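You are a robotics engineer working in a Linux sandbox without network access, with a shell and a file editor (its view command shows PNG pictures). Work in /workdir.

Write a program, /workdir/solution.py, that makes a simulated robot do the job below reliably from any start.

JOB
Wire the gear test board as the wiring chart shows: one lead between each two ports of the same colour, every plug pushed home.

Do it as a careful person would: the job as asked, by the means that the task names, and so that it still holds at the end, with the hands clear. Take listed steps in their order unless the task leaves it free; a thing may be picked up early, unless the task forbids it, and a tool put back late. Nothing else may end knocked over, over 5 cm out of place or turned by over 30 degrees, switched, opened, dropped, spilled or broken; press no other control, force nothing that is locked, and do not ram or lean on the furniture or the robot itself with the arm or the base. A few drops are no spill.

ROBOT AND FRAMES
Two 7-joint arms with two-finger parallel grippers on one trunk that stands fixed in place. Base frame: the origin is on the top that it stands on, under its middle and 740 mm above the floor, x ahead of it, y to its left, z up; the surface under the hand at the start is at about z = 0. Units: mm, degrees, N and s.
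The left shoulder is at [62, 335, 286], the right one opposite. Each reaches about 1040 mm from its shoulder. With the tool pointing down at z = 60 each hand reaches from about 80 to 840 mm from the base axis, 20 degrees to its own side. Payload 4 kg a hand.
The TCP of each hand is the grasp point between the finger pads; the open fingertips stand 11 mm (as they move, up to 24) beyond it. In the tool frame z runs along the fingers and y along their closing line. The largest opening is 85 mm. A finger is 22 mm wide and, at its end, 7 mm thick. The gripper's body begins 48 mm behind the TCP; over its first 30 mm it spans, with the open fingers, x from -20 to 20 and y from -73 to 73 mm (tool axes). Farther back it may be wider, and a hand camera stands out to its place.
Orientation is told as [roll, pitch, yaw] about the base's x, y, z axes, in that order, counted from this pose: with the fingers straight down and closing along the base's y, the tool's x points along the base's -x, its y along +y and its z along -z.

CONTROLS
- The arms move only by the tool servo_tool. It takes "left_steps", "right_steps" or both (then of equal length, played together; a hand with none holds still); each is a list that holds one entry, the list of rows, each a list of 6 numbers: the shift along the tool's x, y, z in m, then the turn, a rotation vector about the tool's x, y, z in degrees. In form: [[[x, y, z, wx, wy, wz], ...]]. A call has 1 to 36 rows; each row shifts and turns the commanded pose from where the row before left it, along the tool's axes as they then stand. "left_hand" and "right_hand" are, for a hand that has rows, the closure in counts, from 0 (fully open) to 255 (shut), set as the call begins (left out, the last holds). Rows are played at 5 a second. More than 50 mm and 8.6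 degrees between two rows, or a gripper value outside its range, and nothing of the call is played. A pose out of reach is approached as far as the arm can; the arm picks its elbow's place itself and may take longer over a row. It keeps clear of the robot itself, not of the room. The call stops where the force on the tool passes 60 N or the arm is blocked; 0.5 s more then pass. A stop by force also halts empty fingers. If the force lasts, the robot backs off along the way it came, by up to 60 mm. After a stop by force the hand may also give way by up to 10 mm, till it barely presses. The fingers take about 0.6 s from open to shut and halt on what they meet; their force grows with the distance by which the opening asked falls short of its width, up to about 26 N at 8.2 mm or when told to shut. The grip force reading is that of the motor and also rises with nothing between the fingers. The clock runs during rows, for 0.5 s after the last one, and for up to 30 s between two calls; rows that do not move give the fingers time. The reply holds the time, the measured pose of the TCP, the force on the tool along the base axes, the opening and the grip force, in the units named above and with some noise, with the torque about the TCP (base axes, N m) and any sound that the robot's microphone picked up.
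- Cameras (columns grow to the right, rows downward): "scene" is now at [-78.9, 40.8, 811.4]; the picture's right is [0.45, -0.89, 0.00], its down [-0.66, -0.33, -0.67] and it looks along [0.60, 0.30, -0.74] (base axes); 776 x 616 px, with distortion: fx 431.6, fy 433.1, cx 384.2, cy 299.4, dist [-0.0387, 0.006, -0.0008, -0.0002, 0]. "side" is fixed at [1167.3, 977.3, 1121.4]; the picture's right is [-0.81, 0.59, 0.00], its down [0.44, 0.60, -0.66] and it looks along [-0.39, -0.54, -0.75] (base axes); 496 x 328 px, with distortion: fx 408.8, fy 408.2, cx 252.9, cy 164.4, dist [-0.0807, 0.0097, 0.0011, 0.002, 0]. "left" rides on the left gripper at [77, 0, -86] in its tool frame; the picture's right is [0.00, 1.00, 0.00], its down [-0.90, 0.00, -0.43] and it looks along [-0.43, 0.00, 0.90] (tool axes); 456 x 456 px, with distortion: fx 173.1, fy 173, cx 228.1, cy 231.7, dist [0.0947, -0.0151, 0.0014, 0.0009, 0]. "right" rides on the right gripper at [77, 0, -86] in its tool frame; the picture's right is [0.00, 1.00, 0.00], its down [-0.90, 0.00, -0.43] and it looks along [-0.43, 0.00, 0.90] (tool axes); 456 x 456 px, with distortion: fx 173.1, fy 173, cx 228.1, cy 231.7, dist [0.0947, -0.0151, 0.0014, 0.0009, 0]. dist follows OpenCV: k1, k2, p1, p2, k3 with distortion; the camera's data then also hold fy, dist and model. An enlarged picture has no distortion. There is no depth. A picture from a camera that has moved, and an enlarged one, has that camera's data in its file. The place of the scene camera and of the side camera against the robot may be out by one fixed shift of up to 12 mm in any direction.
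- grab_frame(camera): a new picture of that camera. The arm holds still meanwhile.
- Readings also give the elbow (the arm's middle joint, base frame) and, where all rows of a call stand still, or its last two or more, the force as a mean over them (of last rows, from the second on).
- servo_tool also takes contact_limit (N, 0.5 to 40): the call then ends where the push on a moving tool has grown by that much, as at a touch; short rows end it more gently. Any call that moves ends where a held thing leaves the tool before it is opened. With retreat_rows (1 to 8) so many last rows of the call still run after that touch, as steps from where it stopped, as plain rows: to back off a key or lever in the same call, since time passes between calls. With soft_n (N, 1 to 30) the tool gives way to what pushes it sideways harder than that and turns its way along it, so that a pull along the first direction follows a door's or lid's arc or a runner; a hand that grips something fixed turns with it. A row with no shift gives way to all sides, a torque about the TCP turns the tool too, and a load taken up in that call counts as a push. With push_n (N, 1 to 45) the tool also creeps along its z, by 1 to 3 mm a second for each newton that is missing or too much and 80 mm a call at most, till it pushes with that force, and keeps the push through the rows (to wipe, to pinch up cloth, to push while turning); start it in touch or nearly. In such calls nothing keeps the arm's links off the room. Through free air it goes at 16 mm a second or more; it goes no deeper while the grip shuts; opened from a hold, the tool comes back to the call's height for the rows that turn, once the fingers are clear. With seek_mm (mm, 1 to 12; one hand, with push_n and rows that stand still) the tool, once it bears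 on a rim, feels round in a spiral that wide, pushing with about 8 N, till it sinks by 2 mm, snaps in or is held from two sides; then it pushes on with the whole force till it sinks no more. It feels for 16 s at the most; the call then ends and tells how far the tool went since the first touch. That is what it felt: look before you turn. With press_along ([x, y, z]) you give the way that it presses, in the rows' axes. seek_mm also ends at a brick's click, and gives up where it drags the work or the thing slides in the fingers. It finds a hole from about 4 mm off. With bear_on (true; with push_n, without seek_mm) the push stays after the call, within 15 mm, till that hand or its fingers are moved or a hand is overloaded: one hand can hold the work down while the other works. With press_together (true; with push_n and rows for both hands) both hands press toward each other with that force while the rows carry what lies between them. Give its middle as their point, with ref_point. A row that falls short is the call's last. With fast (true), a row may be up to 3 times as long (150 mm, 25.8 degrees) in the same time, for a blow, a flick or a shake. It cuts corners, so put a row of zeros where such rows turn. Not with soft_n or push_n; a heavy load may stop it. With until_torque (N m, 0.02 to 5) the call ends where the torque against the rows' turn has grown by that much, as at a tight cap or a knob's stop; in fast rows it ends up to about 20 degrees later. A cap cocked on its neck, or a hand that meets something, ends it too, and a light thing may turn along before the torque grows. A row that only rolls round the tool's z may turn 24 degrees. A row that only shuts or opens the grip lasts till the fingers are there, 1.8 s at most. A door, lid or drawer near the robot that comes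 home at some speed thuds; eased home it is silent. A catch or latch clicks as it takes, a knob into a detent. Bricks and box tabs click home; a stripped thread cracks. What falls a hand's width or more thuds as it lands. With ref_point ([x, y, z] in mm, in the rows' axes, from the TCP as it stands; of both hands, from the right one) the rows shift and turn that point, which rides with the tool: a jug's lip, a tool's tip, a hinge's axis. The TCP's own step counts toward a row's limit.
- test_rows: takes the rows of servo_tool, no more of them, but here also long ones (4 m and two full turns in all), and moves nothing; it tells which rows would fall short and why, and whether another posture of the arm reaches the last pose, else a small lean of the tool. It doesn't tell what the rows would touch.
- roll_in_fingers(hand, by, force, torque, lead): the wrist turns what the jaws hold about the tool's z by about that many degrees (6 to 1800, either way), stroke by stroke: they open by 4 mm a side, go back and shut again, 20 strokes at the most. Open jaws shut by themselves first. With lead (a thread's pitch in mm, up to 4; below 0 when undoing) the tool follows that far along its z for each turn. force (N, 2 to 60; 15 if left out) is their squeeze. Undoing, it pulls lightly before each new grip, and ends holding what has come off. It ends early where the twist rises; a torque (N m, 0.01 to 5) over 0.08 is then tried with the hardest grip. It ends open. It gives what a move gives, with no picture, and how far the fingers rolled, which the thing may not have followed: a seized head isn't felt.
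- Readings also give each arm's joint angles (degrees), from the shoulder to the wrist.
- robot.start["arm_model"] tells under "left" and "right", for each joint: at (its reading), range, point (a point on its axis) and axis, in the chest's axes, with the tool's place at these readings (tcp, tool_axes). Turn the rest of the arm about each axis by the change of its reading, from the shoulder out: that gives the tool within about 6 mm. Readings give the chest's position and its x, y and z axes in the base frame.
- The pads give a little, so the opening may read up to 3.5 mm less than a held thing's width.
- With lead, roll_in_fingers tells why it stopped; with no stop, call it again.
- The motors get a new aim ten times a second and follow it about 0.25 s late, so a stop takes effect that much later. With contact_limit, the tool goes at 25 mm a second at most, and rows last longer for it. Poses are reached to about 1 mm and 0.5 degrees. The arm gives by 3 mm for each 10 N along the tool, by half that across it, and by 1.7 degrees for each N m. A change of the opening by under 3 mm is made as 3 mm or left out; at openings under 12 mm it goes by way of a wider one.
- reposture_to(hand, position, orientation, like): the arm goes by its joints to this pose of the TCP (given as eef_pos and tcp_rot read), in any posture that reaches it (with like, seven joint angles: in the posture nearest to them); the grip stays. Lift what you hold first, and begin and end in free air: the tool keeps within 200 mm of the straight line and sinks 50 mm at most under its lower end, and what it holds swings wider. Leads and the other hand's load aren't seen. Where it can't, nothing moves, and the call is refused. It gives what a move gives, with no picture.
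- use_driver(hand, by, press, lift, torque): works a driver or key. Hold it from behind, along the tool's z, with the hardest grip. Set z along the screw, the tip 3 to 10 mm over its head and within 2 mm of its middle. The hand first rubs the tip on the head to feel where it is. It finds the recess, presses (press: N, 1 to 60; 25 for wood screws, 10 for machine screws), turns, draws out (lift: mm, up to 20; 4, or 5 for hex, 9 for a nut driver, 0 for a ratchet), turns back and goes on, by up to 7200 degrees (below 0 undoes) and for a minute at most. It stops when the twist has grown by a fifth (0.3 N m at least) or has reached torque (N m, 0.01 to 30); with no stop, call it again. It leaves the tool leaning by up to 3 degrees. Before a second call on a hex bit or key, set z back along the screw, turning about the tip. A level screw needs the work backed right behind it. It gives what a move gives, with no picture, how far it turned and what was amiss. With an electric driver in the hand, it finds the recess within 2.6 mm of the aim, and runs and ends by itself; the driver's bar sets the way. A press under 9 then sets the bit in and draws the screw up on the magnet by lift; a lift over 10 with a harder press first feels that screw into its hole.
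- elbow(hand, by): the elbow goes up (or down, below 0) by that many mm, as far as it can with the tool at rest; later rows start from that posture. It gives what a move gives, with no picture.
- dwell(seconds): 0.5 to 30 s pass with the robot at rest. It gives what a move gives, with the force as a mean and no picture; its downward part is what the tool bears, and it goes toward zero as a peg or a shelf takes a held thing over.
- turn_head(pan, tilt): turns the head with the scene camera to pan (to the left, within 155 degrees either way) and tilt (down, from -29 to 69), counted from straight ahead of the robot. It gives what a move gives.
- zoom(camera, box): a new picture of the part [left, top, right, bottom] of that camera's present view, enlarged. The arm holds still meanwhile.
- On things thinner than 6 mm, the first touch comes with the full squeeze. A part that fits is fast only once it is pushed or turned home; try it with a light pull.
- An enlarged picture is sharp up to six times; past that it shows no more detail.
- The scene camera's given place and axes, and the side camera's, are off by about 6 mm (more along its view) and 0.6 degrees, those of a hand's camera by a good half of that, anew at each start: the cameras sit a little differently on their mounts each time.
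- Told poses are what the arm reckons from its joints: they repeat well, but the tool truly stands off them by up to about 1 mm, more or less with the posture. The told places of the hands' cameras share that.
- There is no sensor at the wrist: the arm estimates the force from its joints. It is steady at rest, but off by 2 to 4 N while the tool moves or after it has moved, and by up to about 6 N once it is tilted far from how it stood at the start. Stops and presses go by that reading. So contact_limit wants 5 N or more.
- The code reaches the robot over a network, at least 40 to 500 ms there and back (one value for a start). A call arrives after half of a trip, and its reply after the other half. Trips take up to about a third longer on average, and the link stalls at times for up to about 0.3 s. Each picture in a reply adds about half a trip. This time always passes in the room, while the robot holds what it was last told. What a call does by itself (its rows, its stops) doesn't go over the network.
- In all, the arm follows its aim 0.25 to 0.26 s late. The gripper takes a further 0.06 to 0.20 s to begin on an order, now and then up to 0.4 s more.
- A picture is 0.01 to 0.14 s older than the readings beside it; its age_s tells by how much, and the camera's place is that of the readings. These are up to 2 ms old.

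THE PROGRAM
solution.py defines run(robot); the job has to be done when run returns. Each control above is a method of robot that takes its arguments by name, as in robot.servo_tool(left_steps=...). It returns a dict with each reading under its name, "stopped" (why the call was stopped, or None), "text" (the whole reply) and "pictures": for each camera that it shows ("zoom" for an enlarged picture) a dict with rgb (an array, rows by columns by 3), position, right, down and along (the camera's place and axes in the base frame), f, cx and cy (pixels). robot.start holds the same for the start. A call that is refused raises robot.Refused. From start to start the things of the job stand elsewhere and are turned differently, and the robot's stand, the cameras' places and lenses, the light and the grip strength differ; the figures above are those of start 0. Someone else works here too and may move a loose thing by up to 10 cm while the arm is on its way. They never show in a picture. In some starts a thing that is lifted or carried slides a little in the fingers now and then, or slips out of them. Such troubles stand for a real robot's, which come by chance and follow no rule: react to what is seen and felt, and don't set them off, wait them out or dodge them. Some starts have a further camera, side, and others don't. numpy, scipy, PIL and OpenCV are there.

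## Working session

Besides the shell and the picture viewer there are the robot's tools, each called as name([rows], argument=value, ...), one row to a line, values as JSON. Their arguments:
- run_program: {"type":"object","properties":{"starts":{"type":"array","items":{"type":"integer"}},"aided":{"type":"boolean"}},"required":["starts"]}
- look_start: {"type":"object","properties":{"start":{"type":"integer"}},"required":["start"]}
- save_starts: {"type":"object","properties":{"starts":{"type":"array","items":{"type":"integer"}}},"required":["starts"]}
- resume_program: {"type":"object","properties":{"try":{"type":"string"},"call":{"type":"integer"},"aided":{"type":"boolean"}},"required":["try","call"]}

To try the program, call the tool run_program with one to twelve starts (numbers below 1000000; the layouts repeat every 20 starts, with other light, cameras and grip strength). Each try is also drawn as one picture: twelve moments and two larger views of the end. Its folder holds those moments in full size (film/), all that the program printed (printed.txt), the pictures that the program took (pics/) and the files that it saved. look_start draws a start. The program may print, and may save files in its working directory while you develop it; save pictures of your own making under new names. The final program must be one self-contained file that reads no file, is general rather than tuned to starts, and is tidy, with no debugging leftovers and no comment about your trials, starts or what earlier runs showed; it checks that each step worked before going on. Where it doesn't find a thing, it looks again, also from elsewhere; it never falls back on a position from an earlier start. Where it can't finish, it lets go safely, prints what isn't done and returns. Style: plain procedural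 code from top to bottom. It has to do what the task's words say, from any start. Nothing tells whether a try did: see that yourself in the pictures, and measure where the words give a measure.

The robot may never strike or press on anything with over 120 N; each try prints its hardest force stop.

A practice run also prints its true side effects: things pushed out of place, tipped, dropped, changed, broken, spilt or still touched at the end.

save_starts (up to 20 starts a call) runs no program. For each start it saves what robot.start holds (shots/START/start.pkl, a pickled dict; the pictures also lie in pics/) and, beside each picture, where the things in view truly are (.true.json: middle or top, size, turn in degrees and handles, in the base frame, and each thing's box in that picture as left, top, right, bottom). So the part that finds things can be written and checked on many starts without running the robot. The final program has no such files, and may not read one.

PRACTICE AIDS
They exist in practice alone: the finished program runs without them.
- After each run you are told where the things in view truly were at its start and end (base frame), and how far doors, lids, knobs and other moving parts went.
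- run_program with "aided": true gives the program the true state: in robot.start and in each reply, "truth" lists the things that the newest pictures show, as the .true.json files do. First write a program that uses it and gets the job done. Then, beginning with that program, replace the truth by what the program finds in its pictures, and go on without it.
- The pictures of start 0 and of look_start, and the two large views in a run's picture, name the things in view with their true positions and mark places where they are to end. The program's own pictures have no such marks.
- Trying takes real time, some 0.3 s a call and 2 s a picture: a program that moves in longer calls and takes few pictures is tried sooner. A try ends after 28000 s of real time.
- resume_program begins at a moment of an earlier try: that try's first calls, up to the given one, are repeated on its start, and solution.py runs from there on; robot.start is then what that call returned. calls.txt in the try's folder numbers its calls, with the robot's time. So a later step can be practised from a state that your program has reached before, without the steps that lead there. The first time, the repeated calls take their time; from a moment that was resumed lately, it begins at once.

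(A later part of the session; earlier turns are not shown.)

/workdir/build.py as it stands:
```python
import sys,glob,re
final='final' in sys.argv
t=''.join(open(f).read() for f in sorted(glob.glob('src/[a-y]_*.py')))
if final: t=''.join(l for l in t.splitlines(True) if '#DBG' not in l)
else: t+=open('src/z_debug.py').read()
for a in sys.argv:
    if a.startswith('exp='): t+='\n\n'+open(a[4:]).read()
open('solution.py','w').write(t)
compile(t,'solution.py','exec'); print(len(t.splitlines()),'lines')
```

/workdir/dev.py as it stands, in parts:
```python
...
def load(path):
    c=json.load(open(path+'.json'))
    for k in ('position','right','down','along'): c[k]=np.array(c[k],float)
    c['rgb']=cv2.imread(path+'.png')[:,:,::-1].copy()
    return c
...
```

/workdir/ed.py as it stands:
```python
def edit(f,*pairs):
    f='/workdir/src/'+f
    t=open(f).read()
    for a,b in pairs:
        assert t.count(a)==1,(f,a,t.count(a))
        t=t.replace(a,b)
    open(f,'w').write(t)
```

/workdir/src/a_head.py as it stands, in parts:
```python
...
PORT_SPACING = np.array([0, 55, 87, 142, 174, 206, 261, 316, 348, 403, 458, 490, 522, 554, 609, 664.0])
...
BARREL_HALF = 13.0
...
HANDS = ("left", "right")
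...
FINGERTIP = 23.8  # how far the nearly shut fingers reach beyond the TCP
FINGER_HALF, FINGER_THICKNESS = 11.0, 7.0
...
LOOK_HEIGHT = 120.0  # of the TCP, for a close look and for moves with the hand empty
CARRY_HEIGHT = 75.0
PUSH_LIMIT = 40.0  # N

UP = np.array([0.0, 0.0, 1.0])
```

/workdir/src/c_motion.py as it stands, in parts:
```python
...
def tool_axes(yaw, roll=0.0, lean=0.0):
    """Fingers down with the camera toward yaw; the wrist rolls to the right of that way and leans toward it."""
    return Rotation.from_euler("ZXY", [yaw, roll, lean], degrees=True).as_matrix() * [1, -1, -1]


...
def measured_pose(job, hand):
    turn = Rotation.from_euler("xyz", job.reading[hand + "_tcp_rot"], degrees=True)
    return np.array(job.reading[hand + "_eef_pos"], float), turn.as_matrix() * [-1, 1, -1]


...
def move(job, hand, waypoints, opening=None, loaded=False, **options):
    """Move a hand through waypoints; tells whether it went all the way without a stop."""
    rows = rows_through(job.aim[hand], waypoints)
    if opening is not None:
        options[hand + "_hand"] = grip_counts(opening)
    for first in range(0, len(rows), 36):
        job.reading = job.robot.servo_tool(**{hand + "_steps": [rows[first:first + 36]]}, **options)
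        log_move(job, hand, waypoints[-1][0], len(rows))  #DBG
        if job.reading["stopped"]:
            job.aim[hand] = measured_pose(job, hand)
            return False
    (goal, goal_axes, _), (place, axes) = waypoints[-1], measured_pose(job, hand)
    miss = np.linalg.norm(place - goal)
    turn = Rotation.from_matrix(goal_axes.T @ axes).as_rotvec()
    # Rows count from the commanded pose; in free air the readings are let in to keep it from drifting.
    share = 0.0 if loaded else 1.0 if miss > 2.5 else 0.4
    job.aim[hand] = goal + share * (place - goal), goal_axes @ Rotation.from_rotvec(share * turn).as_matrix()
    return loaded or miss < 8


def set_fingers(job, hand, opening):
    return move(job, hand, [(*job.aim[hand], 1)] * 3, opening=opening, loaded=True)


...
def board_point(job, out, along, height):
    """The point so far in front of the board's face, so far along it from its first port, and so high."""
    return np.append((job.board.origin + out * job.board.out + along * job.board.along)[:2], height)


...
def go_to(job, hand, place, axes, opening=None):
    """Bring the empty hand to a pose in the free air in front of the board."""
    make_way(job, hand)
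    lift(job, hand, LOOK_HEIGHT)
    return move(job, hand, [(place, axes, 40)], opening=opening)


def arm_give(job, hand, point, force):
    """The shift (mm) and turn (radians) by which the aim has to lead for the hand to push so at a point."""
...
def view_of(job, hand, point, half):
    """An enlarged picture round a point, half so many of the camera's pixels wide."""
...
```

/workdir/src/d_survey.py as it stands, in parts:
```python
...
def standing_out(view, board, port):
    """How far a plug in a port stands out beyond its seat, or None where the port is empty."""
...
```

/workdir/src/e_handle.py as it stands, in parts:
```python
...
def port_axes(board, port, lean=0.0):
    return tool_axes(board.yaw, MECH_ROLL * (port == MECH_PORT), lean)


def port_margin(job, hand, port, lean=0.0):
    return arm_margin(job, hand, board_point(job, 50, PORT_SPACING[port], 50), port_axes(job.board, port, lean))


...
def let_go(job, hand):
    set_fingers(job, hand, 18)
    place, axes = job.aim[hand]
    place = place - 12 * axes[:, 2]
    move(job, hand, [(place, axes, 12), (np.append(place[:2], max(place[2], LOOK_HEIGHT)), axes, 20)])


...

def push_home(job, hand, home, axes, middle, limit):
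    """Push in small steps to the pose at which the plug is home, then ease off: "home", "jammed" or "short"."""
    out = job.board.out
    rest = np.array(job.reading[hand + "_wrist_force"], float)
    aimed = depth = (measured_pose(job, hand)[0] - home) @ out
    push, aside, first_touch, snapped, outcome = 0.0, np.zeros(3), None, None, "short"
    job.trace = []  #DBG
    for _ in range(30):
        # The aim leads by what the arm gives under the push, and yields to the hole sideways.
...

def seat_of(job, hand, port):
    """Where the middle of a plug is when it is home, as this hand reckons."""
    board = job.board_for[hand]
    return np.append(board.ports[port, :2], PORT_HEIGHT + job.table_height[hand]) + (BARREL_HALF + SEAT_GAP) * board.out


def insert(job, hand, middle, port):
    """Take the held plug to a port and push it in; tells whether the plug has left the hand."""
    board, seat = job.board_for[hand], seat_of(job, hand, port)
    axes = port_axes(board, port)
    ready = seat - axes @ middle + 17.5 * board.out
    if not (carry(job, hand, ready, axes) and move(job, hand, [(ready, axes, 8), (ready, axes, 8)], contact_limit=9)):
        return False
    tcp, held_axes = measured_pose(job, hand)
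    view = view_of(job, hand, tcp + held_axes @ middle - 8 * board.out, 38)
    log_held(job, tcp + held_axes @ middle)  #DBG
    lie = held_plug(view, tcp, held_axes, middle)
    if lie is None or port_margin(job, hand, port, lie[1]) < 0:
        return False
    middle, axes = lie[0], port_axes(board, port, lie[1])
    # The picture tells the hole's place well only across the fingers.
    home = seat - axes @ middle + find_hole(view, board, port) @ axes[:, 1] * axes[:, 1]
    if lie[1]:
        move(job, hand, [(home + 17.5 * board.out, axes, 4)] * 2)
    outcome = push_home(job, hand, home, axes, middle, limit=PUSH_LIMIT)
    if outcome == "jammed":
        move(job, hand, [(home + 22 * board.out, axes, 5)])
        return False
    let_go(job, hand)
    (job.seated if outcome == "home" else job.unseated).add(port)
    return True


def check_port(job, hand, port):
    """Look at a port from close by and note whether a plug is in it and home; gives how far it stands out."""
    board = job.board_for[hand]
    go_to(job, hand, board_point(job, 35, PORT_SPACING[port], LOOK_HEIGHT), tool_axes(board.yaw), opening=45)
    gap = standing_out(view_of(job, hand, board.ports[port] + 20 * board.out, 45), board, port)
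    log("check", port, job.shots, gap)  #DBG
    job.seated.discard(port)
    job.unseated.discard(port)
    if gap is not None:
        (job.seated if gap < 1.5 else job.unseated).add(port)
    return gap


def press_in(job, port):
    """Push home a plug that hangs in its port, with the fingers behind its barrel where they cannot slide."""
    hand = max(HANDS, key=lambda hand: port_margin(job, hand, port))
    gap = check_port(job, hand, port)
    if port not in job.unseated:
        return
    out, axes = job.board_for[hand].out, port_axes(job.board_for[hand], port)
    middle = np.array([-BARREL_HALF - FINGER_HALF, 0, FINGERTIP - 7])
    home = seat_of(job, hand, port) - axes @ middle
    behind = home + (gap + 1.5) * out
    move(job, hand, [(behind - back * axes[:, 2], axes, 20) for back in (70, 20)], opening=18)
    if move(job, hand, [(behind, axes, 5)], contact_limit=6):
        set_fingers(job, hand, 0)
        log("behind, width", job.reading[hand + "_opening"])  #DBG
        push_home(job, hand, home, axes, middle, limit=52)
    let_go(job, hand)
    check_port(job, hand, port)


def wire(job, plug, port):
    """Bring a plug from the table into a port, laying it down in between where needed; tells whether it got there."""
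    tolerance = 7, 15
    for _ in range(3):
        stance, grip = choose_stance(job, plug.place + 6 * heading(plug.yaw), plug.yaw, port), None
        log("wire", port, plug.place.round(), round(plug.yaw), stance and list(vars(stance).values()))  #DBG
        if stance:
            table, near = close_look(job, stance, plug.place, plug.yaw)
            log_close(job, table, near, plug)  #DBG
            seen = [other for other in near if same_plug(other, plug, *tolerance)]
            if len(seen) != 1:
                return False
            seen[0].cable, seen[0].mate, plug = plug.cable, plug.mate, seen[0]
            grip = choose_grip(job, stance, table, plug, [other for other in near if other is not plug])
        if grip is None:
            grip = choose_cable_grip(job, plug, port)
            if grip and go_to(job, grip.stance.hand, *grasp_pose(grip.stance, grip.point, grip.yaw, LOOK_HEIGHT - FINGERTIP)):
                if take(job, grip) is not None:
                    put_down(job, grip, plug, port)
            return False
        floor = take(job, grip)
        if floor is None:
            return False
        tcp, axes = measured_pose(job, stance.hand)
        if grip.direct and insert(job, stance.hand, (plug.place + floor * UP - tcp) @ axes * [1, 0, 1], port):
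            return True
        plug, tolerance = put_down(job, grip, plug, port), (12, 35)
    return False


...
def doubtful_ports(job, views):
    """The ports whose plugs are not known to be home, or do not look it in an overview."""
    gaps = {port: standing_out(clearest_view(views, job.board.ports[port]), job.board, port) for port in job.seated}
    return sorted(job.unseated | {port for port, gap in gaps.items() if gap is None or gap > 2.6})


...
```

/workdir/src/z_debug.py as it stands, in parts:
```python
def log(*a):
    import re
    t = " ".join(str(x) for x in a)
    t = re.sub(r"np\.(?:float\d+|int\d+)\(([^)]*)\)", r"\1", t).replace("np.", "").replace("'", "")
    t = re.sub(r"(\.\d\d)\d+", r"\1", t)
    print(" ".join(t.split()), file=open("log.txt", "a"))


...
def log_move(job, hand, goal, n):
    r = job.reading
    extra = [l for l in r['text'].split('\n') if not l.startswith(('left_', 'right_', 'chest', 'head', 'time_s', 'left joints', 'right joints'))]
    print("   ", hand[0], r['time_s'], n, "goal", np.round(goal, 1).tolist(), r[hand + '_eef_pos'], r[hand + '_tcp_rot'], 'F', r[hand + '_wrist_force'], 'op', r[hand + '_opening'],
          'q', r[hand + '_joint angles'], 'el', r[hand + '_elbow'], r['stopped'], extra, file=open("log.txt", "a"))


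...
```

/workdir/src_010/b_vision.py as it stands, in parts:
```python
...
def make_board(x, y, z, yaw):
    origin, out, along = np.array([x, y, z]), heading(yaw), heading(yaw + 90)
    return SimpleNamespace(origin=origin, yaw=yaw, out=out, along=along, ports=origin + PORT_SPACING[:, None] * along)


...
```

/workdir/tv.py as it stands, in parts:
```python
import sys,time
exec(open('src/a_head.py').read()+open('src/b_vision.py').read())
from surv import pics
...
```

```bash
cd /workdir; grep "^calib" runs/012_start1/log.txt; sed -n 420,476p runs/012_start1/log.txt | cut -c1-150; ls *.py; head -3 runs/012_start1/calls.txt | cut -c1-200
```

```text
calib left 26 [12, 13, 14, 15, 10, 11, 12, 13, 14, 15, 6, 7, 8, 9, 10, 11, 12, 4, 6, 7, 8, 9, 11, 4, 5, 6] [ -0.09 -0.25 0.3 0.9 0.4 -5.16 497.49 -177.77 29.98 -0.1 ] rms 0.14
calib right 18 [0, 1, 2, 3, 4, 0, 1, 2, 0, 1, 2, 3, 4, 5, 1, 2, 3, 4] [ -0.1 -0.22 0.4 1.98 0.46 -1.03 500.02 -177.91 29.99 -0.03] rms 0.14
    l 609.3 1 goal [551.0, 111.9, 25.1] [551.1, 112.0, 25.2] [-0.2, -0.2, -178.4] F [1.7, 0.6, 1.6] op 21.6 q [29.9, 49.5, 10.4, 86.7, -10.9, 45.1, -1
    l 610.9 3 goal [551.0, 111.9, 25.1] [551.0, 111.9, 25.2] [-0.2, -0.2, -178.4] F [1.7, 0.6, 1.6] op 10.8 q [30.0, 49.5, 10.4, 86.7, -10.9, 45.1, -1
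take c0.7 st11 op21 direct touch 0.2 floor 0.2 width 10.8
    l 617.5 14 goal [539.9, 28.2, 75.0] [539.7, 27.6, 75.7] [0.0, 0.4, -179.9] F [-0.1, 1.1, 2.3] op 10.8 q [38.2, 47.7, 10.9, 78.7, -9.7, 54.1, -25.2
    l 619.5 5 goal [539.9, 28.2, 49.7] [539.5, 28.2, 49.2] [0.1, -0.1, -179.9] F [0.8, 0.0, 2.0] op 10.8 q [37.5, 50.1, 10.3, 79.2, -10.3, 51.7, -24.6
shot 76 [(array([2.5, 0.9, 0.3]), 90, 91.0)]
held dip -0.2 nose -0.7 aside 0.0 [0.19 0.14]
hole [0.1 0.1] 1.0
    l 620.6 1 goal [535.5, 28.3, 49.7] [535.8, 28.4, 49.1] [0.1, -0.1, -179.9] F [3.5, 1.1, 1.2] op 10.8 q [37.8, 49.7, 10.3, 80.1, -10.2, 51.1, -24.7
    l 621.5 1 goal [533.7, 28.4, 49.5] [533.7, 28.7, 49.2] [0.1, -0.1, -179.9] F [3.3, 0.8, 1.1] op 10.8 q [37.9, 49.5, 10.3, 80.6, -10.3, 50.8, -24.8
    l 622.4 1 goal [531.9, 28.4, 49.5] [532.1, 28.2, 48.9] [0.1, -0.1, -179.9] F [3.0, 1.1, 0.3] op 10.8 q [38.0, 49.4, 10.3, 80.8, -10.3, 50.7, -24.9
    l 623.3 1 goal [530.1, 28.4, 49.5] [531.2, 29.1, 49.0] [0.1, 0.1, -179.9] F [4.9, 0.9, 0.0] op 10.8 q [38.1, 49.2, 10.3, 81.3, -10.2, 50.3, -24.9]
    l 624.2 1 goal [527.6, 28.6, 49.2] [530.1, 28.8, 49.4] [-0.3, -0.2, -179.8] F [7.6, 1.3, -0.6] op 10.8 q [38.4, 49.4, 10.5, 80.9, -10.0, 51.0, -25
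    l 625.1 1 goal [525.1, 28.8, 48.8] [529.7, 29.0, 49.7] [-0.1, 0.2, -179.7] F [11.5, 0.2, -0.9] op 10.8 q [38.5, 49.1, 10.5, 81.5, -10.0, 50.2, -25
    l 626.0 1 goal [522.6, 29.0, 48.2] [529.6, 28.6, 49.7] [-0.2, 0.1, -179.9] F [13.0, -0.7, -1.0] op 10.8 q [38.5, 49.1, 10.4, 81.5, -10.0, 50.3, -2
    l 626.9 1 goal [520.1, 28.9, 47.8] [527.7, 28.6, 49.5] [0.0, 0.3, -179.6] F [16.3, -2.8, -1.4] op 10.8 q [38.7, 48.8, 10.5, 82.1, -10.1, 49.7, -25
    l 627.7 1 goal [517.6, 28.8, 47.3] [527.0, 28.4, 49.7] [0.2, 0.3, -179.7] F [19.2, -2.5, -2.2] op 10.8 q [38.5, 48.7, 10.3, 82.4, -10.2, 49.5, -25
    l 628.6 1 goal [515.1, 28.7, 46.7] [526.6, 28.2, 49.8] [0.0, -0.1, -179.7] F [20.9, -2.4, -1.3] op 10.8 q [38.5, 48.9, 10.3, 81.9, -10.2, 50.2, -2
    l 629.5 1 goal [512.6, 28.5, 46.4] [525.8, 28.6, 50.6] [0.1, 0.2, -179.6] F [23.7, -3.2, -1.9] op 10.8 q [38.6, 48.6, 10.3, 82.5, -10.2, 49.7, -25
    l 630.5 1 goal [510.1, 28.3, 46.2] [524.9, 28.8, 50.8] [0.2, 0.3, -179.6] F [23.9, -3.0, -0.6] op 10.8 q [38.7, 48.4, 10.3, 82.7, -10.2, 49.5, -25
    l 631.3 1 goal [507.6, 28.0, 46.2] [523.0, 28.4, 51.0] [0.2, 0.4, -179.6] F [24.8, -2.3, 0.3] op 10.8 q [38.9, 48.2, 10.4, 83.2, -10.1, 49.1, -25.
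    l 632.2 1 goal [505.1, 27.9, 46.1] [520.9, 28.2, 51.0] [-0.2, -0.1, -179.5] F [24.7, -2.8, 0.9] op 10.8 q [39.0, 48.4, 10.5, 82.9, -10.1, 49.9, -2
push short [-0. -1.7 -2. ] 12.8:3(1,-1) 10.7:2(1,-1) 9.1:2(1,-2) 8.2:4(1,-2) 7.1:7(1,-3) 6.7:11(0,-3) 6.6:12(-1,-3) 4.7:16(-3,-3) 4.0:18(-2,-4) 3.6:20
    l 633.5 3 goal [520.9, 28.2, 51.0] [520.9, 28.0, 51.0] [0.0, 0.0, 179.9] F [3.4, -0.7, 1.8] op 10.8 q [38.9, 48.3, 10.2, 83.0, -10.0, 49.6, -25.4]
    l 635.2 3 goal [520.9, 28.2, 51.0] [520.9, 28.0, 51.0] [0.0, 0.0, 179.9] F [2.1, -0.1, 1.8] op 18.5 q [38.9, 48.3, 10.2, 83.0, -10.0, 49.6, -25.4]
    l 637.5 4 goal [520.9, 28.2, 120.0] [520.9, 28.8, 118.7] [0.0, -0.1, 179.9] F [1.2, -0.1, -1.2] op 18.5 q [39.2, 42.7, 10.9, 79.9, -8.7, 58.3, -26
    l 639.6 7 goal [598.0, 142.1, 345.0] [598.0, 141.6, 345.0] [-0.1, 8.1, 179.7] F [1.2, -1.4, -0.9] op 83.2 q [27.6, 30.7, 13.5, 59.0, -4.6, 83.3, -
    l 642.8 8 goal [548.6, 462.1, 340.0] [548.5, 461.9, 340.5] [0.0, 0.0, -179.7] F [2.4, -0.8, -1.2] op 83.2 q [-4.8, 27.3, 18.5, 65.3, -8.3, 88.5, 2
    r 646.9 13 goal [532.9, 28.2, 120.0] [531.7, 26.9, 120.1] [0.1, -0.1, -179.9] F [0.4, 1.4, -0.4] op 42.4 q [38.9, 47.5, 3.8, 69.0, -3.1, 63.7, -34
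check 5 80 2.15
    r 648.6 4 goal [541.4, 28.1, 67.4] [540.1, 26.7, 67.4] [0.1, -0.1, -179.9] F [-0.5, 0.0, 1.6] op 18.5 q [38.3, 52.2, 3.6, 69.9, -3.3, 58.3, -34.2]
    r 650.3 5 goal [541.4, 28.1, 47.4] [540.8, 27.0, 47.4] [0.2, -0.1, -179.9] F [-0.7, -0.2, 1.0] op 18.5 q [38.2, 53.8, 3.5, 70.4, -3.4, 56.0, -34.2
    r 652.2 3 goal [541.1, 27.6, 47.4] [541.2, 27.7, 47.5] [0.1, 0.0, 180.0] F [0.4, 1.8, 1.4] op 7.5 q [38.3, 53.8, 3.6, 70.4, -3.4, 55.9, -34.2] el 
behind, width 7.5
    r 653.1 1 goal [538.7, 28.0, 47.3] [541.2, 27.6, 47.5] [0.1, 0.0, 179.9] F [2.3, 0.6, 2.4] op 7.5 q [38.3, 53.8, 3.6, 70.5, -3.4, 55.9, -34.3] el 
    r 654.0 1 goal [536.2, 28.0, 47.2] [541.1, 27.4, 47.7] [-0.1, 0.5, 179.7] F [7.7, 2.9, 0.8] op 7.5 q [38.4, 53.5, 3.7, 71.2, -3.4, 55.1, -34.6] el
    r 654.9 1 goal [533.7, 28.0, 46.8] [541.2, 26.8, 48.0] [-0.1, 0.5, 179.3] F [11.1, 3.3, 0.7] op 7.5 q [38.5, 53.4, 3.8, 71.2, -3.4, 55.0, -34.9] e
    r 655.7 1 goal [531.2, 28.1, 46.5] [541.2, 26.7, 48.1] [0.0, 0.3, 179.3] F [15.6, 4.1, 1.3] op 7.5 q [38.4, 53.5, 3.8, 71.1, -3.5, 55.2, -34.9] el
    r 656.7 1 goal [528.7, 28.3, 46.2] [541.2, 26.5, 48.4] [0.0, 0.2, 179.1] F [19.5, 3.3, 1.5] op 7.5 q [38.4, 53.6, 3.8, 70.9, -3.5, 55.5, -35.0] el
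    r 657.7 1 goal [526.2, 28.4, 46.0] [540.9, 26.5, 48.4] [0.0, 0.4, 179.0] F [22.7, 3.0, 1.4] op 7.5 q [38.5, 53.4, 3.9, 71.3, -3.5, 55.1, -35.2] el
    r 658.6 1 goal [523.7, 28.4, 45.7] [540.9, 26.1, 48.8] [0.1, 0.3, 178.8] F [26.4, 4.2, 0.2] op 7.5 q [38.5, 53.4, 3.9, 71.0, -3.5, 55.5, -35.3] el
    r 659.5 1 goal [521.2, 28.6, 45.4] [540.8, 25.8, 49.3] [0.0, 0.5, 178.7] F [29.2, 4.9, 0.4] op 7.5 q [38.6, 53.2, 4.0, 71.5, -3.5, 55.0, -35.5] el
    r 660.4 1 goal [518.7, 28.8, 45.1] [540.7, 25.8, 49.6] [-0.3, 0.3, 178.8] F [30.7, 4.8, 0.0] op 7.5 q [38.2, 53.2, 3.7, 71.5, -3.7, 55.1, -35.1] e
    r 661.3 1 goal [516.2, 29.1, 44.9] [540.5, 25.7, 49.8] [-0.4, 0.6, 178.7] F [32.2, 3.0, -3.6] op 7.5 q [38.3, 52.9, 3.8, 72.1, -3.6, 54.4, -35.2] 
    r 662.2 1 goal [513.7, 29.1, 44.2] [540.5, 25.7, 50.0] [-0.5, 0.9, 178.7] F [32.9, 2.5, -2.3] op 7.5 q [38.4, 52.7, 3.8, 72.5, -3.6, 53.8, -35.3] 
    r 663.1 1 goal [511.2, 29.1, 43.7] [540.4, 25.7, 50.0] [-0.5, 0.9, 178.7] F [33.2, 0.3, -2.5] op 7.5 q [38.4, 52.7, 3.8, 72.5, -3.6, 53.9, -35.3] 
    r 664.0 1 goal [508.7, 29.0, 43.3] [540.3, 25.7, 50.1] [-0.7, 1.2, 178.7] F [33.7, -0.1, -0.9] op 7.5 q [38.5, 52.5, 3.9, 73.0, -3.6, 53.2, -35.4]
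    r 664.9 1 goal [506.2, 28.7, 43.0] [540.2, 25.7, 50.1] [-0.8, 1.5, 178.7] F [34.3, -0.7, -1.0] op 7.5 q [38.6, 52.3, 3.9, 73.5, -3.5, 52.6, -35.4]
    r 665.8 1 goal [503.7, 28.4, 42.8] [540.0, 25.7, 50.2] [-1.0, 1.9, 178.6] F [35.6, -2.4, -1.3] op 7.5 q [38.7, 52.0, 4.0, 74.1, -3.5, 51.9, -35.6]
    r 667.1 1 goal [501.2, 27.8, 42.6] [540.2, 26.9, 48.4] [-0.9, 2.2, 178.4] F [1.5, 3.0, -2.2] op 7.5 q [39.0, 52.2, 4.2, 74.2, -3.4, 51.5, -35.9] e
push short [ 0. 0.9 -2. ] 3.5:2(-1,1) 3.4:7(1,-1) 3.5:11(1,-1) 3.5:15(2,-0) 3.5:19(1,0) 3.2:22(1,0) 3.2:26(2,-1) 3.1:29(3,-1) 3.0:30(3,-1) 2.8:32(1,-5
    r 668.0 1 goal [540.2, 26.9, 48.4] [541.1, 27.3, 48.3] [-0.1, 0.1, 180.0] F [2.5, 3.6, -2.9] op 7.5 q [38.2, 53.6, 3.5, 70.8, -3.4, 55.5, -34.2] e
    r 670.9 3 goal [540.2, 26.9, 48.4] [540.7, 28.6, 48.2] [-0.1, 0.1, 180.0] F [-1.3, -0.2, 1.4] op 17.9 q [38.3, 53.6, 3.5, 70.7, -3.4, 55.6, -34.3]
    r 672.4 4 goal [540.2, 26.9, 120.0] [539.4, 27.0, 121.8] [-0.1, -0.2, 180.0] F [0.5, 0.9, -0.4] op 17.9 q [38.2, 48.2, 3.6, 67.2, -3.2, 64.8, -34.
    r 673.8 1 goal [532.9, 28.2, 120.0] [532.8, 27.9, 121.1] [-0.1, -0.2, 180.0] F [0.4, 0.8, 0.9] op 42.8 q [38.6, 47.7, 3.6, 68.5, -3.2, 64.1, -34.9
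check 5 81 2.17
    r 675.2 2 goal [532.8, 28.1, 160.0] [533.1, 27.8, 160.2] [-0.1, -0.2, 180.0] F [-0.8, 0.5, 0.4] op 42.8 q [38.7, 45.4, 3.7, 65.4, -3.0, 69.4, -35.
base.py
build.py
dev.py
ed.py
lg.py
mont.py
pushes.py
ringfit.py
shots.py
solution.py
surv.py
tv.py
1 2.2 s servo_tool
2 4.5 s servo_tool
3 12.9 s reposture_to
```

```bash
cd /workdir && awk '$2>616 && $2<654' runs/012_start1/calls.txt | tr '\n' ';' | cut -c1-1500; echo; ls runs/011_start0 runs/009_start0 | head -30; python - <<'E'
import pickle
s=pickle.load(open('shots/1/start.pkl','rb'))
print(s.keys()); print(s['arm_model']['left'].keys())
E
python - <<'E'
import json,glob
fs=sorted(glob.glob('/workdir/runs/012_start1/*'))
print([f.split('/')[-1] for f in fs if not f.endswith('.jpg')])
E
```

```text
392 617.5 s servo_tool;393 619.5 s servo_tool;394 619.6 s zoom;395 620.6 s servo_tool;396 621.5 s servo_tool;397 622.4 s servo_tool;398 623.3 s servo_tool;399 624.2 s servo_tool;400 625.1 s servo_tool;401 626.0 s servo_tool;402 626.9 s servo_tool;403 627.7 s servo_tool;404 628.6 s servo_tool;405 629.5 s servo_tool;406 630.5 s servo_tool;407 631.3 s servo_tool;408 632.2 s servo_tool;409 633.5 s servo_tool;410 635.2 s servo_tool;411 637.5 s servo_tool;412 639.6 s servo_tool;413 639.8 s zoom;414 640.1 s zoom;415 640.4 s zoom;416 642.8 s servo_tool;417 646.9 s servo_tool;418 647.0 s zoom;419 648.6 s servo_tool;420 650.3 s servo_tool;421 652.2 s servo_tool;422 653.1 s servo_tool;

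runs/009_start0:
c014.jpg
c020.jpg
c026.jpg
c032.jpg
c038.jpg
c042.jpg
c046.jpg
c050.jpg
c054.jpg
c058.jpg
c062.jpg
c066.jpg
c070.jpg
c074.jpg
c078.jpg
c082.jpg
c086.jpg
c090.jpg
c094.jpg
c098.jpg
c102.jpg
c106.jpg
c110.jpg
c114.jpg
calls.txt
film
film.png
log.txt
pics
dict_keys(['stopped', 'text', 'time_s', 'left_eef_pos', 'left_tcp_rot', 'left_wrist_force', 'left_ft_torque', 'left_opening', 'left_grasp_force', 'left_joint angles', 'left_elbow', 'right_eef_pos', 'right_tcp_rot', 'right_wrist_force', 'right_ft_torque', 'right_opening', 'right_grasp_force', 'right_joint angles', 'right_elbow', 'chest position', 'chest axes', 'head pan, tilt', 'pictures', 'arm_model'])
dict_keys(['at', 'range', 'point', 'axis', 'slides', 'tcp', 'tool_axes'])
['calls.txt', 'film', 'film.png', 'log.txt', 'pics', 'printed.txt', 'solution.py']
```

```bash
cd /workdir && python - <<'E'
import pickle,numpy as np
s=pickle.load(open('shots/1/start.pkl','rb'))
am={h:{k:np.asarray(v).tolist() for k,v in s['arm_model'][h].items() if k in('at','point','axis')} for h in('left','right')}
cam={h:dict(cx=float(s['pictures'][h]['cx']),cy=float(s['pictures'][h]['cy']),f=float(s['pictures'][h]['f'])) for h in('left','right')}
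open('exp_base1.py','w').write(f'''
AM={am!r}
CAM={cam!r}
def make_job(robot):
    job = SimpleNamespace(robot=SimpleNamespace(start=dict(arm_model=AM,pictures={{h:dict(CAM[h],rgb=np.zeros((456,456,3))) for h in HANDS}}),servo_tool=robot.servo_tool,zoom=robot.zoom), reading=robot.start, aim={{}}, working="left", board=None, board_for={{}},
                          mount={{}}, table_height={{hand: 0.2 for hand in HANDS}},
                          seated=set(), unseated=set(), leads=[], tails={{}}, poor_surveys=0,
                          tries=Counter(), setbacks=[], bad_grips=[], bad_spots=[])
    job.shots=0
    for h,v in (("left",[-0.09,-0.25,0.3,0.9,0.4,-5.16,497.49,-177.77,29.98,-0.1]),("right",[-0.1,-0.22,0.4,1.98,0.46,-1.03,500.02,-177.91,29.99,-0.03])):
        job.mount[h]=np.array(v[:6]); job.board_for[h]=make_board(*v[6:]); job.aim[h]=measured_pose(job,h)
    job.board=job.board_for["left"]
    return job
def tr(job,hand,port):
    c=job.board.ports[port]+15*job.board.out
    view_of(job,hand,c,38)
    things = job.truth["things"] if isinstance(job.truth, dict) else job.truth or []
    return [(np.round(t["centre"],1).tolist(), t.get("tilt"), t.get("yaw")) for t in things if t["name"] == "white plug" and np.linalg.norm(t["centre"] - c) < 20]
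''')
E
cat > exp_a.py <<'E'
def push2(job, hand, home, axes, middle, limit, port, wiggle=0):
    out = job.board.out
    rest = np.array(job.reading[hand + "_wrist_force"], float)
    aimed = depth = (measured_pose(job, hand)[0] - home) @ out
    push, trim, tilt = 0.0, np.zeros(3), np.zeros(3)
    for n in range(30):
        aimed -= 4 if depth > 14 else 2.5 if push > 3 or depth < 8 else 1.8
        shift, turn = arm_give(job, hand, home + depth * out + axes @ middle, -(max(push, 0) + 2 * (depth < 14)) * out)
        aim = home + trim + shift - 0.08 * max(push, 0) * UP + (aimed - shift @ out) * out, Rotation.from_rotvec(turn + tilt).as_matrix() @ axes
        ok = move(job, hand, [(*aim, 10)], loaded=True)
        snap = "snap" in job.reading["text"]
        force = job.reading[hand + "_wrist_force"] - rest
        place, now = measured_pose(job, hand)
        push, depth = force @ out, (place - home) @ out
        off = place - home - depth * out
        err = Rotation.from_matrix(now @ axes.T).as_rotvec()
        trim = np.clip(trim - 0.6 * (off - np.clip(off, -0.3, 0.3)), -4, 4)
        tilt -= 0.4 * err
        log("st d%.1f lead %.0f" % (depth, depth - aimed), force.round(), "off", off[1:].round(1), "trim", trim[1:].round(1), "err", np.degrees(err).round(1), "S" * snap, tr(job, hand, port))
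        if snap: break
        if not ok or depth < -1 or push > limit or depth - aimed > 32: break
    move(job, hand, [(measured_pose(job, hand)[0], axes, 6)], loaded=True)
    log("eased", tr(job, hand, port))
    return snap

def run(robot):
    job = make_job(robot); hand, port = "left", 5
    out, axes = job.board.out, port_axes(job.board, port)
    job.aim[hand] = np.array([539.7, 28.2, 49.5]), axes
    home = np.array([523.0, 28.3, 49.7]); middle = (seat_of(job, hand, port) - home) @ axes
    log("middle", middle, tr(job, hand, port))
    if push2(job, hand, home, axes, middle, 40, port):
        return
    set_fingers(job, hand, 15)
    log("open", tr(job, hand, port))
    middle = np.array([-BARREL_HALF - FINGER_HALF, 0, FINGERTIP - 7])
    home = seat_of(job, hand, port) - axes @ middle
    move(job, hand, [(home + 7 * out, axes, 5)] * 2)
    set_fingers(job, hand, 0)
    log("behind", job.reading[hand + "_opening"], tr(job, hand, port))
    push2(job, hand, home, axes, middle, 50, port)
    let_go(job, hand)
    log("end", tr(job, hand, port))
E
cat exp_base1.py exp_a.py > exp.py && python build.py exp=exp.py
```

```text
1274 lines
```

resume_program(try="012_start1", call=393, aided=true)

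```text
start 1: the program ran to its end; ended at 638 s after 31 calls; force stops 0; side effects: eg plug6 is still touched; picture: runs/013_start1/film.png
truly, at the start (base frame, mm): gear lead middle [714.0, -216.0, 2.0]; white plug middle [628.0, -176.0, 6.0], turned 54.0 degrees; white plug middle [651.0, -146.0, 6.0], turned 54.0 degrees; gear lead middle [748.0, -48.0, 2.0]; white plug middle [655.0, -64.0, 6.0], turned 88.0 degrees; white plug middle [656.0, -26.0, 6.0], turned 88.0 degrees; gear lead middle [672.0, 5.0, 2.0]; white plug middle [581.0, -17.0, 6.0], turned 91.0 degrees; white plug middle [580.0, 21.0, 6.0], turned 91.0 degrees; gear lead middle [634.0, 124.0, 2.0]; white plug middle [542.0, 112.0, 6.0], turned 89.0 degrees; white plug middle [542.0, 151.0, 6.0], turned 89.0 degrees; gear lead middle [723.0, 164.0, 2.0]; white plug middle [629.0, 150.0, 6.0], turned 86.0 degrees; white plug middle [632.0, 189.0, 6.0], turned 86.0 degrees; gear lead middle [679.0, 233.0, 2.0]
truly, at the end (base frame, mm): gear lead middle [604.0, -149.0, 16.0]; white plug middle [513.0, -177.0, 30.0], turned 90.0 degrees; white plug middle [513.0, -122.0, 30.0], turned 90.0 degrees; gear lead middle [604.0, -64.0, 16.0]; white plug middle [513.0, -90.0, 30.0], turned 90.0 degrees; white plug middle [513.0, -35.0, 30.0], turned 90.0 degrees; gear lead middle [603.0, 41.0, 15.0]; white plug middle [513.0, -3.0, 30.0], turned 90.0 degrees; white plug middle [513.0, 84.0, 30.0], turned 90.0 degrees; gear lead middle [612.0, 65.0, 10.0]; white plug middle [514.0, 29.0, 31.0], turned 90.0 degrees; white plug middle [542.0, 148.0, 6.0], turned 64.0 degrees; gear lead middle [723.0, 164.0, 2.0]; white plug middle [629.0, 150.0, 6.0], turned 86.0 degrees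; white plug middle [632.0, 189.0, 6.0], turned 86.0 degrees; gear lead middle [604.0, 252.0, 16.0]
```

```bash
cd /workdir && grep -v "^    " runs/013_start1/log.txt | cut -c1-220
```

```text
middle [-11.55 0.11 19.5 ] [([531.0, 29.0, 30.0], 90, 91.0)]
st d12.9 lead 0 [ 3. 1. -1.] off [ 0.2 -0.5] trim [0. 0.1] err [-0.1 0.1 0.2] [([526.0, 29.0, 30.0], 90, 91.0)]
st d10.8 lead 0 [ 2. 1. -2.] off [ 0.3 -0.7] trim [-0. 0.4] err [-0.1 0.1 0.2] [([525.0, 30.0, 30.0], 90, 91.0)]
st d9.3 lead 0 [ 1. 1. -2.] off [ 0.8 -1.1] trim [-0.3 0.8] err [ 0.2 0.2 -0.1] [([523.0, 30.0, 30.0], 90, 90.0)]
st d8.2 lead 1 [ 3. 2. -3.] off [0.2 0.5] trim [-0.3 0.7] err [ 0.2 -0. -0.1] [([522.0, 30.0, 31.0], 90, 90.0)]
st d7.5 lead 3 [ 6. 1. -3.] off [0.2 1. ] trim [-0.3 0.3] err [ 0.1 -0.2 -0.1] [([521.0, 30.0, 31.0], 90, 90.0)]
st d6.9 lead 5 [ 9. 1. -2.] off [0. 0.1] trim [-0.3 0.3] err [-0. 0.2 0.2] [([521.0, 29.0, 30.0], 90, 90.0)]
st d6.7 lead 7 [13. -1. -4.] off [0.1 0.3] trim [-0.3 0.3] err [-0.1 -0.2 0.3] [([521.0, 29.0, 31.0], 90, 91.0)]
st d4.9 lead 8 [14. -0. -4.] off [ 0.1 -0.3] trim [-0.3 0.3] err [-0.2 0.1 0.1] [([519.0, 29.0, 30.0], 90, 90.0)]
st d4.1 lead 10 [18. -2. -4.] off [ 0.2 -0.1] trim [-0.3 0.3] err [-0.3 -0.2 0.2] [([518.0, 29.0, 30.0], 90, 91.0)]
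st d3.5 lead 11 [20. -2. -5.] off [0. 0.6] trim [-0.3 0.1] err [-0.1 -0.3 0.2] [([518.0, 29.0, 31.0], 89, 90.0)]
st d3.0 lead 13 [22. -3. -3.] off [0.1 1. ] trim [-0.3 -0.3] err [-0.1 -0. 0.2] [([518.0, 29.0, 31.0], 87, 91.0)]
st d1.8 lead 15 [24. -3. -2.] off [0. 1.4] trim [-0.3 -1. ] err [-0.1 -0.2 0.2] [([517.0, 29.0, 31.0], 86, 90.0)]
st d-0.4 lead 15 [24. -3. -0.] off [0.1 1.2] trim [-0.3 -1.5] err [0.1 0.4 0.3] [([517.0, 29.0, 31.0], 86, 90.0)]
st d-4.4 lead 14 [20. -2. 2.] off [-0.2 0.6] trim [-0.3 -1.7] err [0.2 0.7 0.2] S [([514.0, 29.0, 31.0], 87, 90.0)]
eased [([514.0, 29.0, 31.0], 87, 90.0)]
```

```bash
cd /workdir && cat > exp_a.py <<'E'
def push2(job, hand, home, axes, middle, limit, port, wiggle=0):
    out = job.board.out
    rest = np.array(job.reading[hand + "_wrist_force"], float)
    aimed = depth = (measured_pose(job, hand)[0] - home) @ out
    push, trim, tilt = 0.0, np.zeros(3), np.zeros(3)
    sweep = iter([-1, -2, -3, -4, -2, 0, 1, 2, 3, 4, 2, 0]); want = 0
    for n in range(40):
        if push > 27 or want:
            want = next(sweep, None)
            if want is None: break
            want += 1e-3
        aimed -= 0 if push > 30 else 3
        shift, turn = arm_give(job, hand, home + depth * out + axes @ middle, -(max(push, 0) + 2 * (depth < 14)) * out)
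        aim = home + trim + shift + (want - 0.1 * max(push, 0)) * UP + (aimed - shift @ out) * out, Rotation.from_rotvec(turn + tilt).as_matrix() @ axes
        ok = move(job, hand, [(*aim, 10)], loaded=True)
        snap = "snap" in job.reading["text"]
        force = job.reading[hand + "_wrist_force"] - rest
        place, now = measured_pose(job, hand)
        push, depth = force @ out, (place - home) @ out
        off = place - home - depth * out - want * UP
        err = Rotation.from_matrix(now @ axes.T).as_rotvec()
        trim = np.clip(trim - 0.7 * (off - np.clip(off, -0.2, 0.2)), -4, 4)
        tilt -= 0.4 * err
        log("st d%.1f lead %.0f w%.0f" % (depth, depth - aimed, want), force.round(), "off", off[1:].round(1), "trim", trim[1:].round(1), "err", np.degrees(err).round(1), "S" * snap, tr(job, hand, port))
        if snap: break
        if not ok or depth < -1 or push > limit or depth - aimed > 32: break
    move(job, hand, [(measured_pose(job, hand)[0], axes, 6)], loaded=True)
    log("eased", tr(job, hand, port))
    return snap

def run(robot):
    job = make_job(robot); hand, port = "right", 5
    job.working = "right"
    out, axes = job.board_for[hand].out, port_axes(job.board_for[hand], port)
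    log("before", tr(job, hand, port))
    middle = np.array([-BARREL_HALF - FINGER_HALF, 0, FINGERTIP - 7])
    home = seat_of(job, hand, port) - axes @ middle
    behind = home + 6 * out
    move(job, hand, [(behind - back * axes[:, 2], axes, 20) for back in (70, 20)], opening=18)
    move(job, hand, [(behind, axes, 5)], contact_limit=6)
    set_fingers(job, hand, 0)
    log("behind", job.reading[hand + "_opening"], tr(job, hand, port))
    push2(job, hand, home, axes, middle, 50, port)
    let_go(job, hand)
    log("end", tr(job, hand, port))
E
cat exp_base1.py exp_a.py > exp.py && python build.py exp=exp.py
```

```text
1276 lines
```

resume_program(try="012_start1", call=417, aided=true)

```text
start 1: the program ran to its end; ended at 670 s after 28 calls; force stops 0; side effects: none; picture: runs/014_start1/film.png
truly, at the start (base frame, mm): gear lead middle [714.0, -216.0, 2.0]; white plug middle [628.0, -176.0, 6.0], turned 54.0 degrees; white plug middle [651.0, -146.0, 6.0], turned 54.0 degrees; gear lead middle [748.0, -48.0, 2.0]; white plug middle [655.0, -64.0, 6.0], turned 88.0 degrees; white plug middle [656.0, -26.0, 6.0], turned 88.0 degrees; gear lead middle [672.0, 5.0, 2.0]; white plug middle [581.0, -17.0, 6.0], turned 91.0 degrees; white plug middle [580.0, 21.0, 6.0], turned 91.0 degrees; gear lead middle [634.0, 124.0, 2.0]; white plug middle [542.0, 112.0, 6.0], turned 89.0 degrees; white plug middle [542.0, 151.0, 6.0], turned 89.0 degrees; gear lead middle [723.0, 164.0, 2.0]; white plug middle [629.0, 150.0, 6.0], turned 86.0 degrees; white plug middle [632.0, 189.0, 6.0], turned 86.0 degrees; gear lead middle [679.0, 233.0, 2.0]
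truly, at the end (base frame, mm): gear lead middle [604.0, -149.0, 16.0]; white plug middle [513.0, -177.0, 30.0], turned 90.0 degrees; white plug middle [513.0, -122.0, 30.0], turned 90.0 degrees; gear lead middle [604.0, -64.0, 16.0]; white plug middle [513.0, -90.0, 30.0], turned 90.0 degrees; white plug middle [513.0, -35.0, 30.0], turned 90.0 degrees; gear lead middle [603.0, 41.0, 15.0]; white plug middle [513.0, -3.0, 30.0], turned 90.0 degrees; white plug middle [513.0, 84.0, 30.0], turned 90.0 degrees; gear lead middle [612.0, 63.0, 9.0]; white plug middle [513.0, 29.0, 30.0], turned 90.0 degrees; white plug middle [542.0, 148.0, 6.0], turned 63.0 degrees; gear lead middle [723.0, 164.0, 2.0]; white plug middle [629.0, 150.0, 6.0], turned 86.0 degrees; white plug middle [632.0, 189.0, 6.0], turned 86.0 degrees; gear lead middle [604.0, 252.0, 16.0]
```

```bash
cd /workdir && grep -v "^    " runs/014_start1/log.txt | cut -c1-220
```

```text
before [([517.0, 29.0, 32.0], 86, 90.0)]
behind 6.8 [([517.0, 28.0, 32.0], 86, 88.0)]
st d5.9 lead 3 w0 [ 5. 2. -1.] off [ 0.1 -0.4] trim [0. 0.1] err [-0.1 -0.3 0. ] [([517.0, 29.0, 32.0], 86, 88.0)]
st d5.9 lead 6 w0 [10. 2. 0.] off [-0.1 0. ] trim [0. 0.1] err [ 0.1 -0.1 -0.6] [([517.0, 29.0, 32.0], 85, 88.0)]
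st d5.8 lead 9 w0 [14. 3. -0.] off [-0.2 0.2] trim [0. 0.1] err [ 0.1 -0.3 -0.5] [([517.0, 29.0, 32.0], 85, 88.0)]
st d5.8 lead 12 w0 [20. 5. 0.] off [-0.2 0.3] trim [0. 0.1] err [ 0.1 -0. -0.3] [([517.0, 29.0, 32.0], 84, 88.0)]
st d5.7 lead 15 w0 [23. 5. 0.] off [-0.3 0.5] trim [ 0. -0.1] err [ 0.1 -0. -0.4] [([517.0, 28.0, 32.0], 84, 88.0)]
st d5.6 lead 18 w0 [28. 5. 0.] off [-0.5 0.7] trim [ 0.2 -0.5] err [ 0.2 -0.3 -0.5] [([517.0, 28.0, 32.0], 84, 88.0)]
st d5.6 lead 21 w-1 [31. 6. -0.] off [-0.6 1.9] trim [ 0.5 -1.7] err [ 0.2 -0.1 -0.3] [([517.0, 28.0, 32.0], 83, 87.0)]
st d5.5 lead 21 w-2 [30. 5. 3.] off [-0.8 2.6] trim [ 0.9 -3.4] err [ 0.2 0.3 -0.5] [([517.0, 28.0, 32.0], 84, 87.0)]
st d1.0 lead 19 w-3 [28. 5. 0.] off [ 0. -0.9] trim [ 0.9 -2.9] err [0. 0.6 0. ] S [([513.0, 29.0, 30.0], 91, 89.0)]
eased [([513.0, 29.0, 30.0], 91, 90.0)]
end [([513.0, 29.0, 30.0], 91, 90.0)]
```

```bash
cd /workdir && cp -r src src_012 && python - <<'E'
from ed import edit
t=open('src/e_handle.py').read()
a=t.index('def push_home('); b=t.index('def seat_of(')
t=t[:a]+'''def push_home(job, hand, home, axes, middle):
    """Push in small steps to the pose at which the plug is home, then ease off: "home", "jammed" or "short"."""
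    out, along, snaps = job.board.out, job.board.along, job.snaps
    rest = np.array(job.reading[hand + "_wrist_force"], float)
    aimed = depth = (measured_pose(job, hand)[0] - home) @ out
    push, first_touch, jammed = 0.0, None, False
    wiggle, sway, trim, twist = 0, np.zeros(3), np.zeros(3), np.zeros(3)
    job.trace = []  #DBG
    for _ in range(40):
        if wiggle or push > FIRM_PUSH:
            # A plug that binds in the hole goes in as its boot is led round through the straight line.
            wiggle += 1
            sway = 0.9 * np.cos(wiggle * np.pi / 6) * along - 4 * np.sin(wiggle * np.pi / 6) * UP
        aimed -= 0.6 if wiggle else 4 if depth > 14 else 2.5 if push > 3 or depth < 8 else 1.8
        # The aim leads by what the arm gives under the push.
        shift, turn = arm_give(job, hand, home + depth * out + axes @ middle, -(push + 2 * (depth < 14)) * out)
        aim = home + sway + trim + shift - 0.1 * push * UP + (aimed - shift @ out) * out
        if not move(job, hand, [(aim, Rotation.from_rotvec(turn + twist).as_matrix() @ axes, 10)], loaded=True):
            break
        place, pushed_axes = measured_pose(job, hand)
        push, depth = max((job.reading[hand + "_wrist_force"] - rest) @ out, 0), (place - home) @ out
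        job.trace.append("%.1f:%.0f(%.1f,%.1f)%s" % (depth, push, *(place - home)[1:], "S" * ("snap" in job.reading["text"])))  #DBG
        if push > 5:
            astray, allowed = place - home - sway - depth * out, np.array([0, 0.5, 0.2])
            trim = np.clip(trim - 0.7 * (astray - np.clip(astray, -allowed, allowed)), -3, 3)
            twist -= 0.3 * Rotation.from_matrix(pushed_axes @ axes.T).as_rotvec()
        if first_touch is None and push > 3:
            first_touch = depth, push
        stuck = first_touch and push > first_touch[1] + 11 and first_touch[0] - depth < 0.06 * (push - first_touch[1])
        jammed = abs(middle[0]) < BARREL_HALF + 5 and ((depth > 7.3 and (stuck or push > 22)) or (depth > 11.5 and push > 9))
        # The plug may slide in the fingers only till they come near the board.
        slid_through = depth < -np.clip(-middle[0], 2, 5)
        if jammed or slid_through or wiggle > 12 or depth - aimed > 32 or (job.snaps > snaps and push > 13):
            break
    move(job, hand, [(measured_pose(job, hand)[0], axes, 6)], loaded=True)
    log("push", "home" if job.snaps > snaps else "jammed" if jammed else "short", trim[1:].round(1), " ".join(job.trace))  #DBG
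    return "home" if job.snaps > snaps else "jammed" if jammed else "short"


'''+t[b:]
a=t.index('def check_port('); b=t.index('def wire(')
t=t[:a]+'''def check_port(job, hand, port):
    """Look at a port from close by; gives how far its plug stands out, or None where it is empty."""
    board = job.board_for[hand]
    for out in (35, 50):
        go_to(job, hand, board_point(job, out, PORT_SPACING[port], LOOK_HEIGHT), tool_axes(board.yaw), opening=45)
        gap = standing_out(view_of(job, hand, board.ports[port] + 20 * board.out, 45), board, port)
        log("check", port, job.shots, gap)  #DBG
        if gap is not None:
            return gap
    return None


def press_in(job, port):
    """Look closely at a doubtful port; a plug that hangs in it is pushed home by its boot, behind the barrel."""
    hand = max(HANDS, key=lambda hand: port_margin(job, hand, port) + 15 * (hand == job.working))
    gap = check_port(job, hand, port)
    if gap is not None and gap < 1.8 and port in job.seated:
        return
    job.seated.discard(port)
    job.unseated.discard(port)
    if gap is None:
        return
    job.presses[port] += 1
    out, axes = job.board_for[hand].out, port_axes(job.board_for[hand], port)
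    middle = np.array([-BARREL_HALF - FINGER_HALF, 0, FINGERTIP - 7])
    home = seat_of(job, hand, port) - axes @ middle
    behind = home + (max(gap, 0) + 3) * out
    move(job, hand, [(behind - back * axes[:, 2], axes, 20) for back in (70, 20)], opening=18)
    outcome = None
    if move(job, hand, [(behind, axes, 5)], contact_limit=6):
        set_fingers(job, hand, 0)
        log("behind, width", job.reading[hand + "_opening"])  #DBG
        outcome = push_home(job, hand, home, axes, middle)
    let_go(job, hand)
    gap = check_port(job, hand, port)
    if gap is not None:
        (job.seated if gap < (1.8 if outcome == "home" else 0.9) else job.unseated).add(port)


'''+t[b:]
open('src/e_handle.py','w').write(t)
edit('e_handle.py',('middle, limit=PUSH_LIMIT)','middle)'),
 ('''    return sorted(job.unseated | {port for port, gap in gaps.items() if gap is None or gap > 2.6})''',
  '''    doubtful = job.unseated | {port for port, gap in gaps.items() if gap is None or gap > 2.4}
    return sorted(port for port in doubtful if job.presses[port] < 4)'''),
 ('tries=Counter(), ','snaps=0, tries=Counter(), presses=Counter(), '))
edit('a_head.py',('PUSH_LIMIT = 40.0  # N','FIRM_PUSH = 28.0  # N'))
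edit('c_motion.py',('''        log_move(job, hand, waypoints[-1][0], len(rows))  #DBG
''','''        log_move(job, hand, waypoints[-1][0], len(rows))  #DBG
        job.snaps += "snap" in job.reading["text"]
'''))
E
grep -h "heard" runs/012_start*/log.txt | sed 's/.*heard/heard/' | cut -c1-80 | sort | uniq -c | sort -rn | head; grep -h "^push" runs/0*/log.txt | awk '{print $2}' | sort | uniq -c
```

```text
     91 heard: snap']
      2 heard: snap', 'stops so far: 1']
      1 heard: snap', 'stops so far: 3']
      1 heard: snap', 'stops so far: 2']
      2 0
      1 1
      1 12
      1 13
      1 14
      2 2
      1 3
    114 home
     16 short
```

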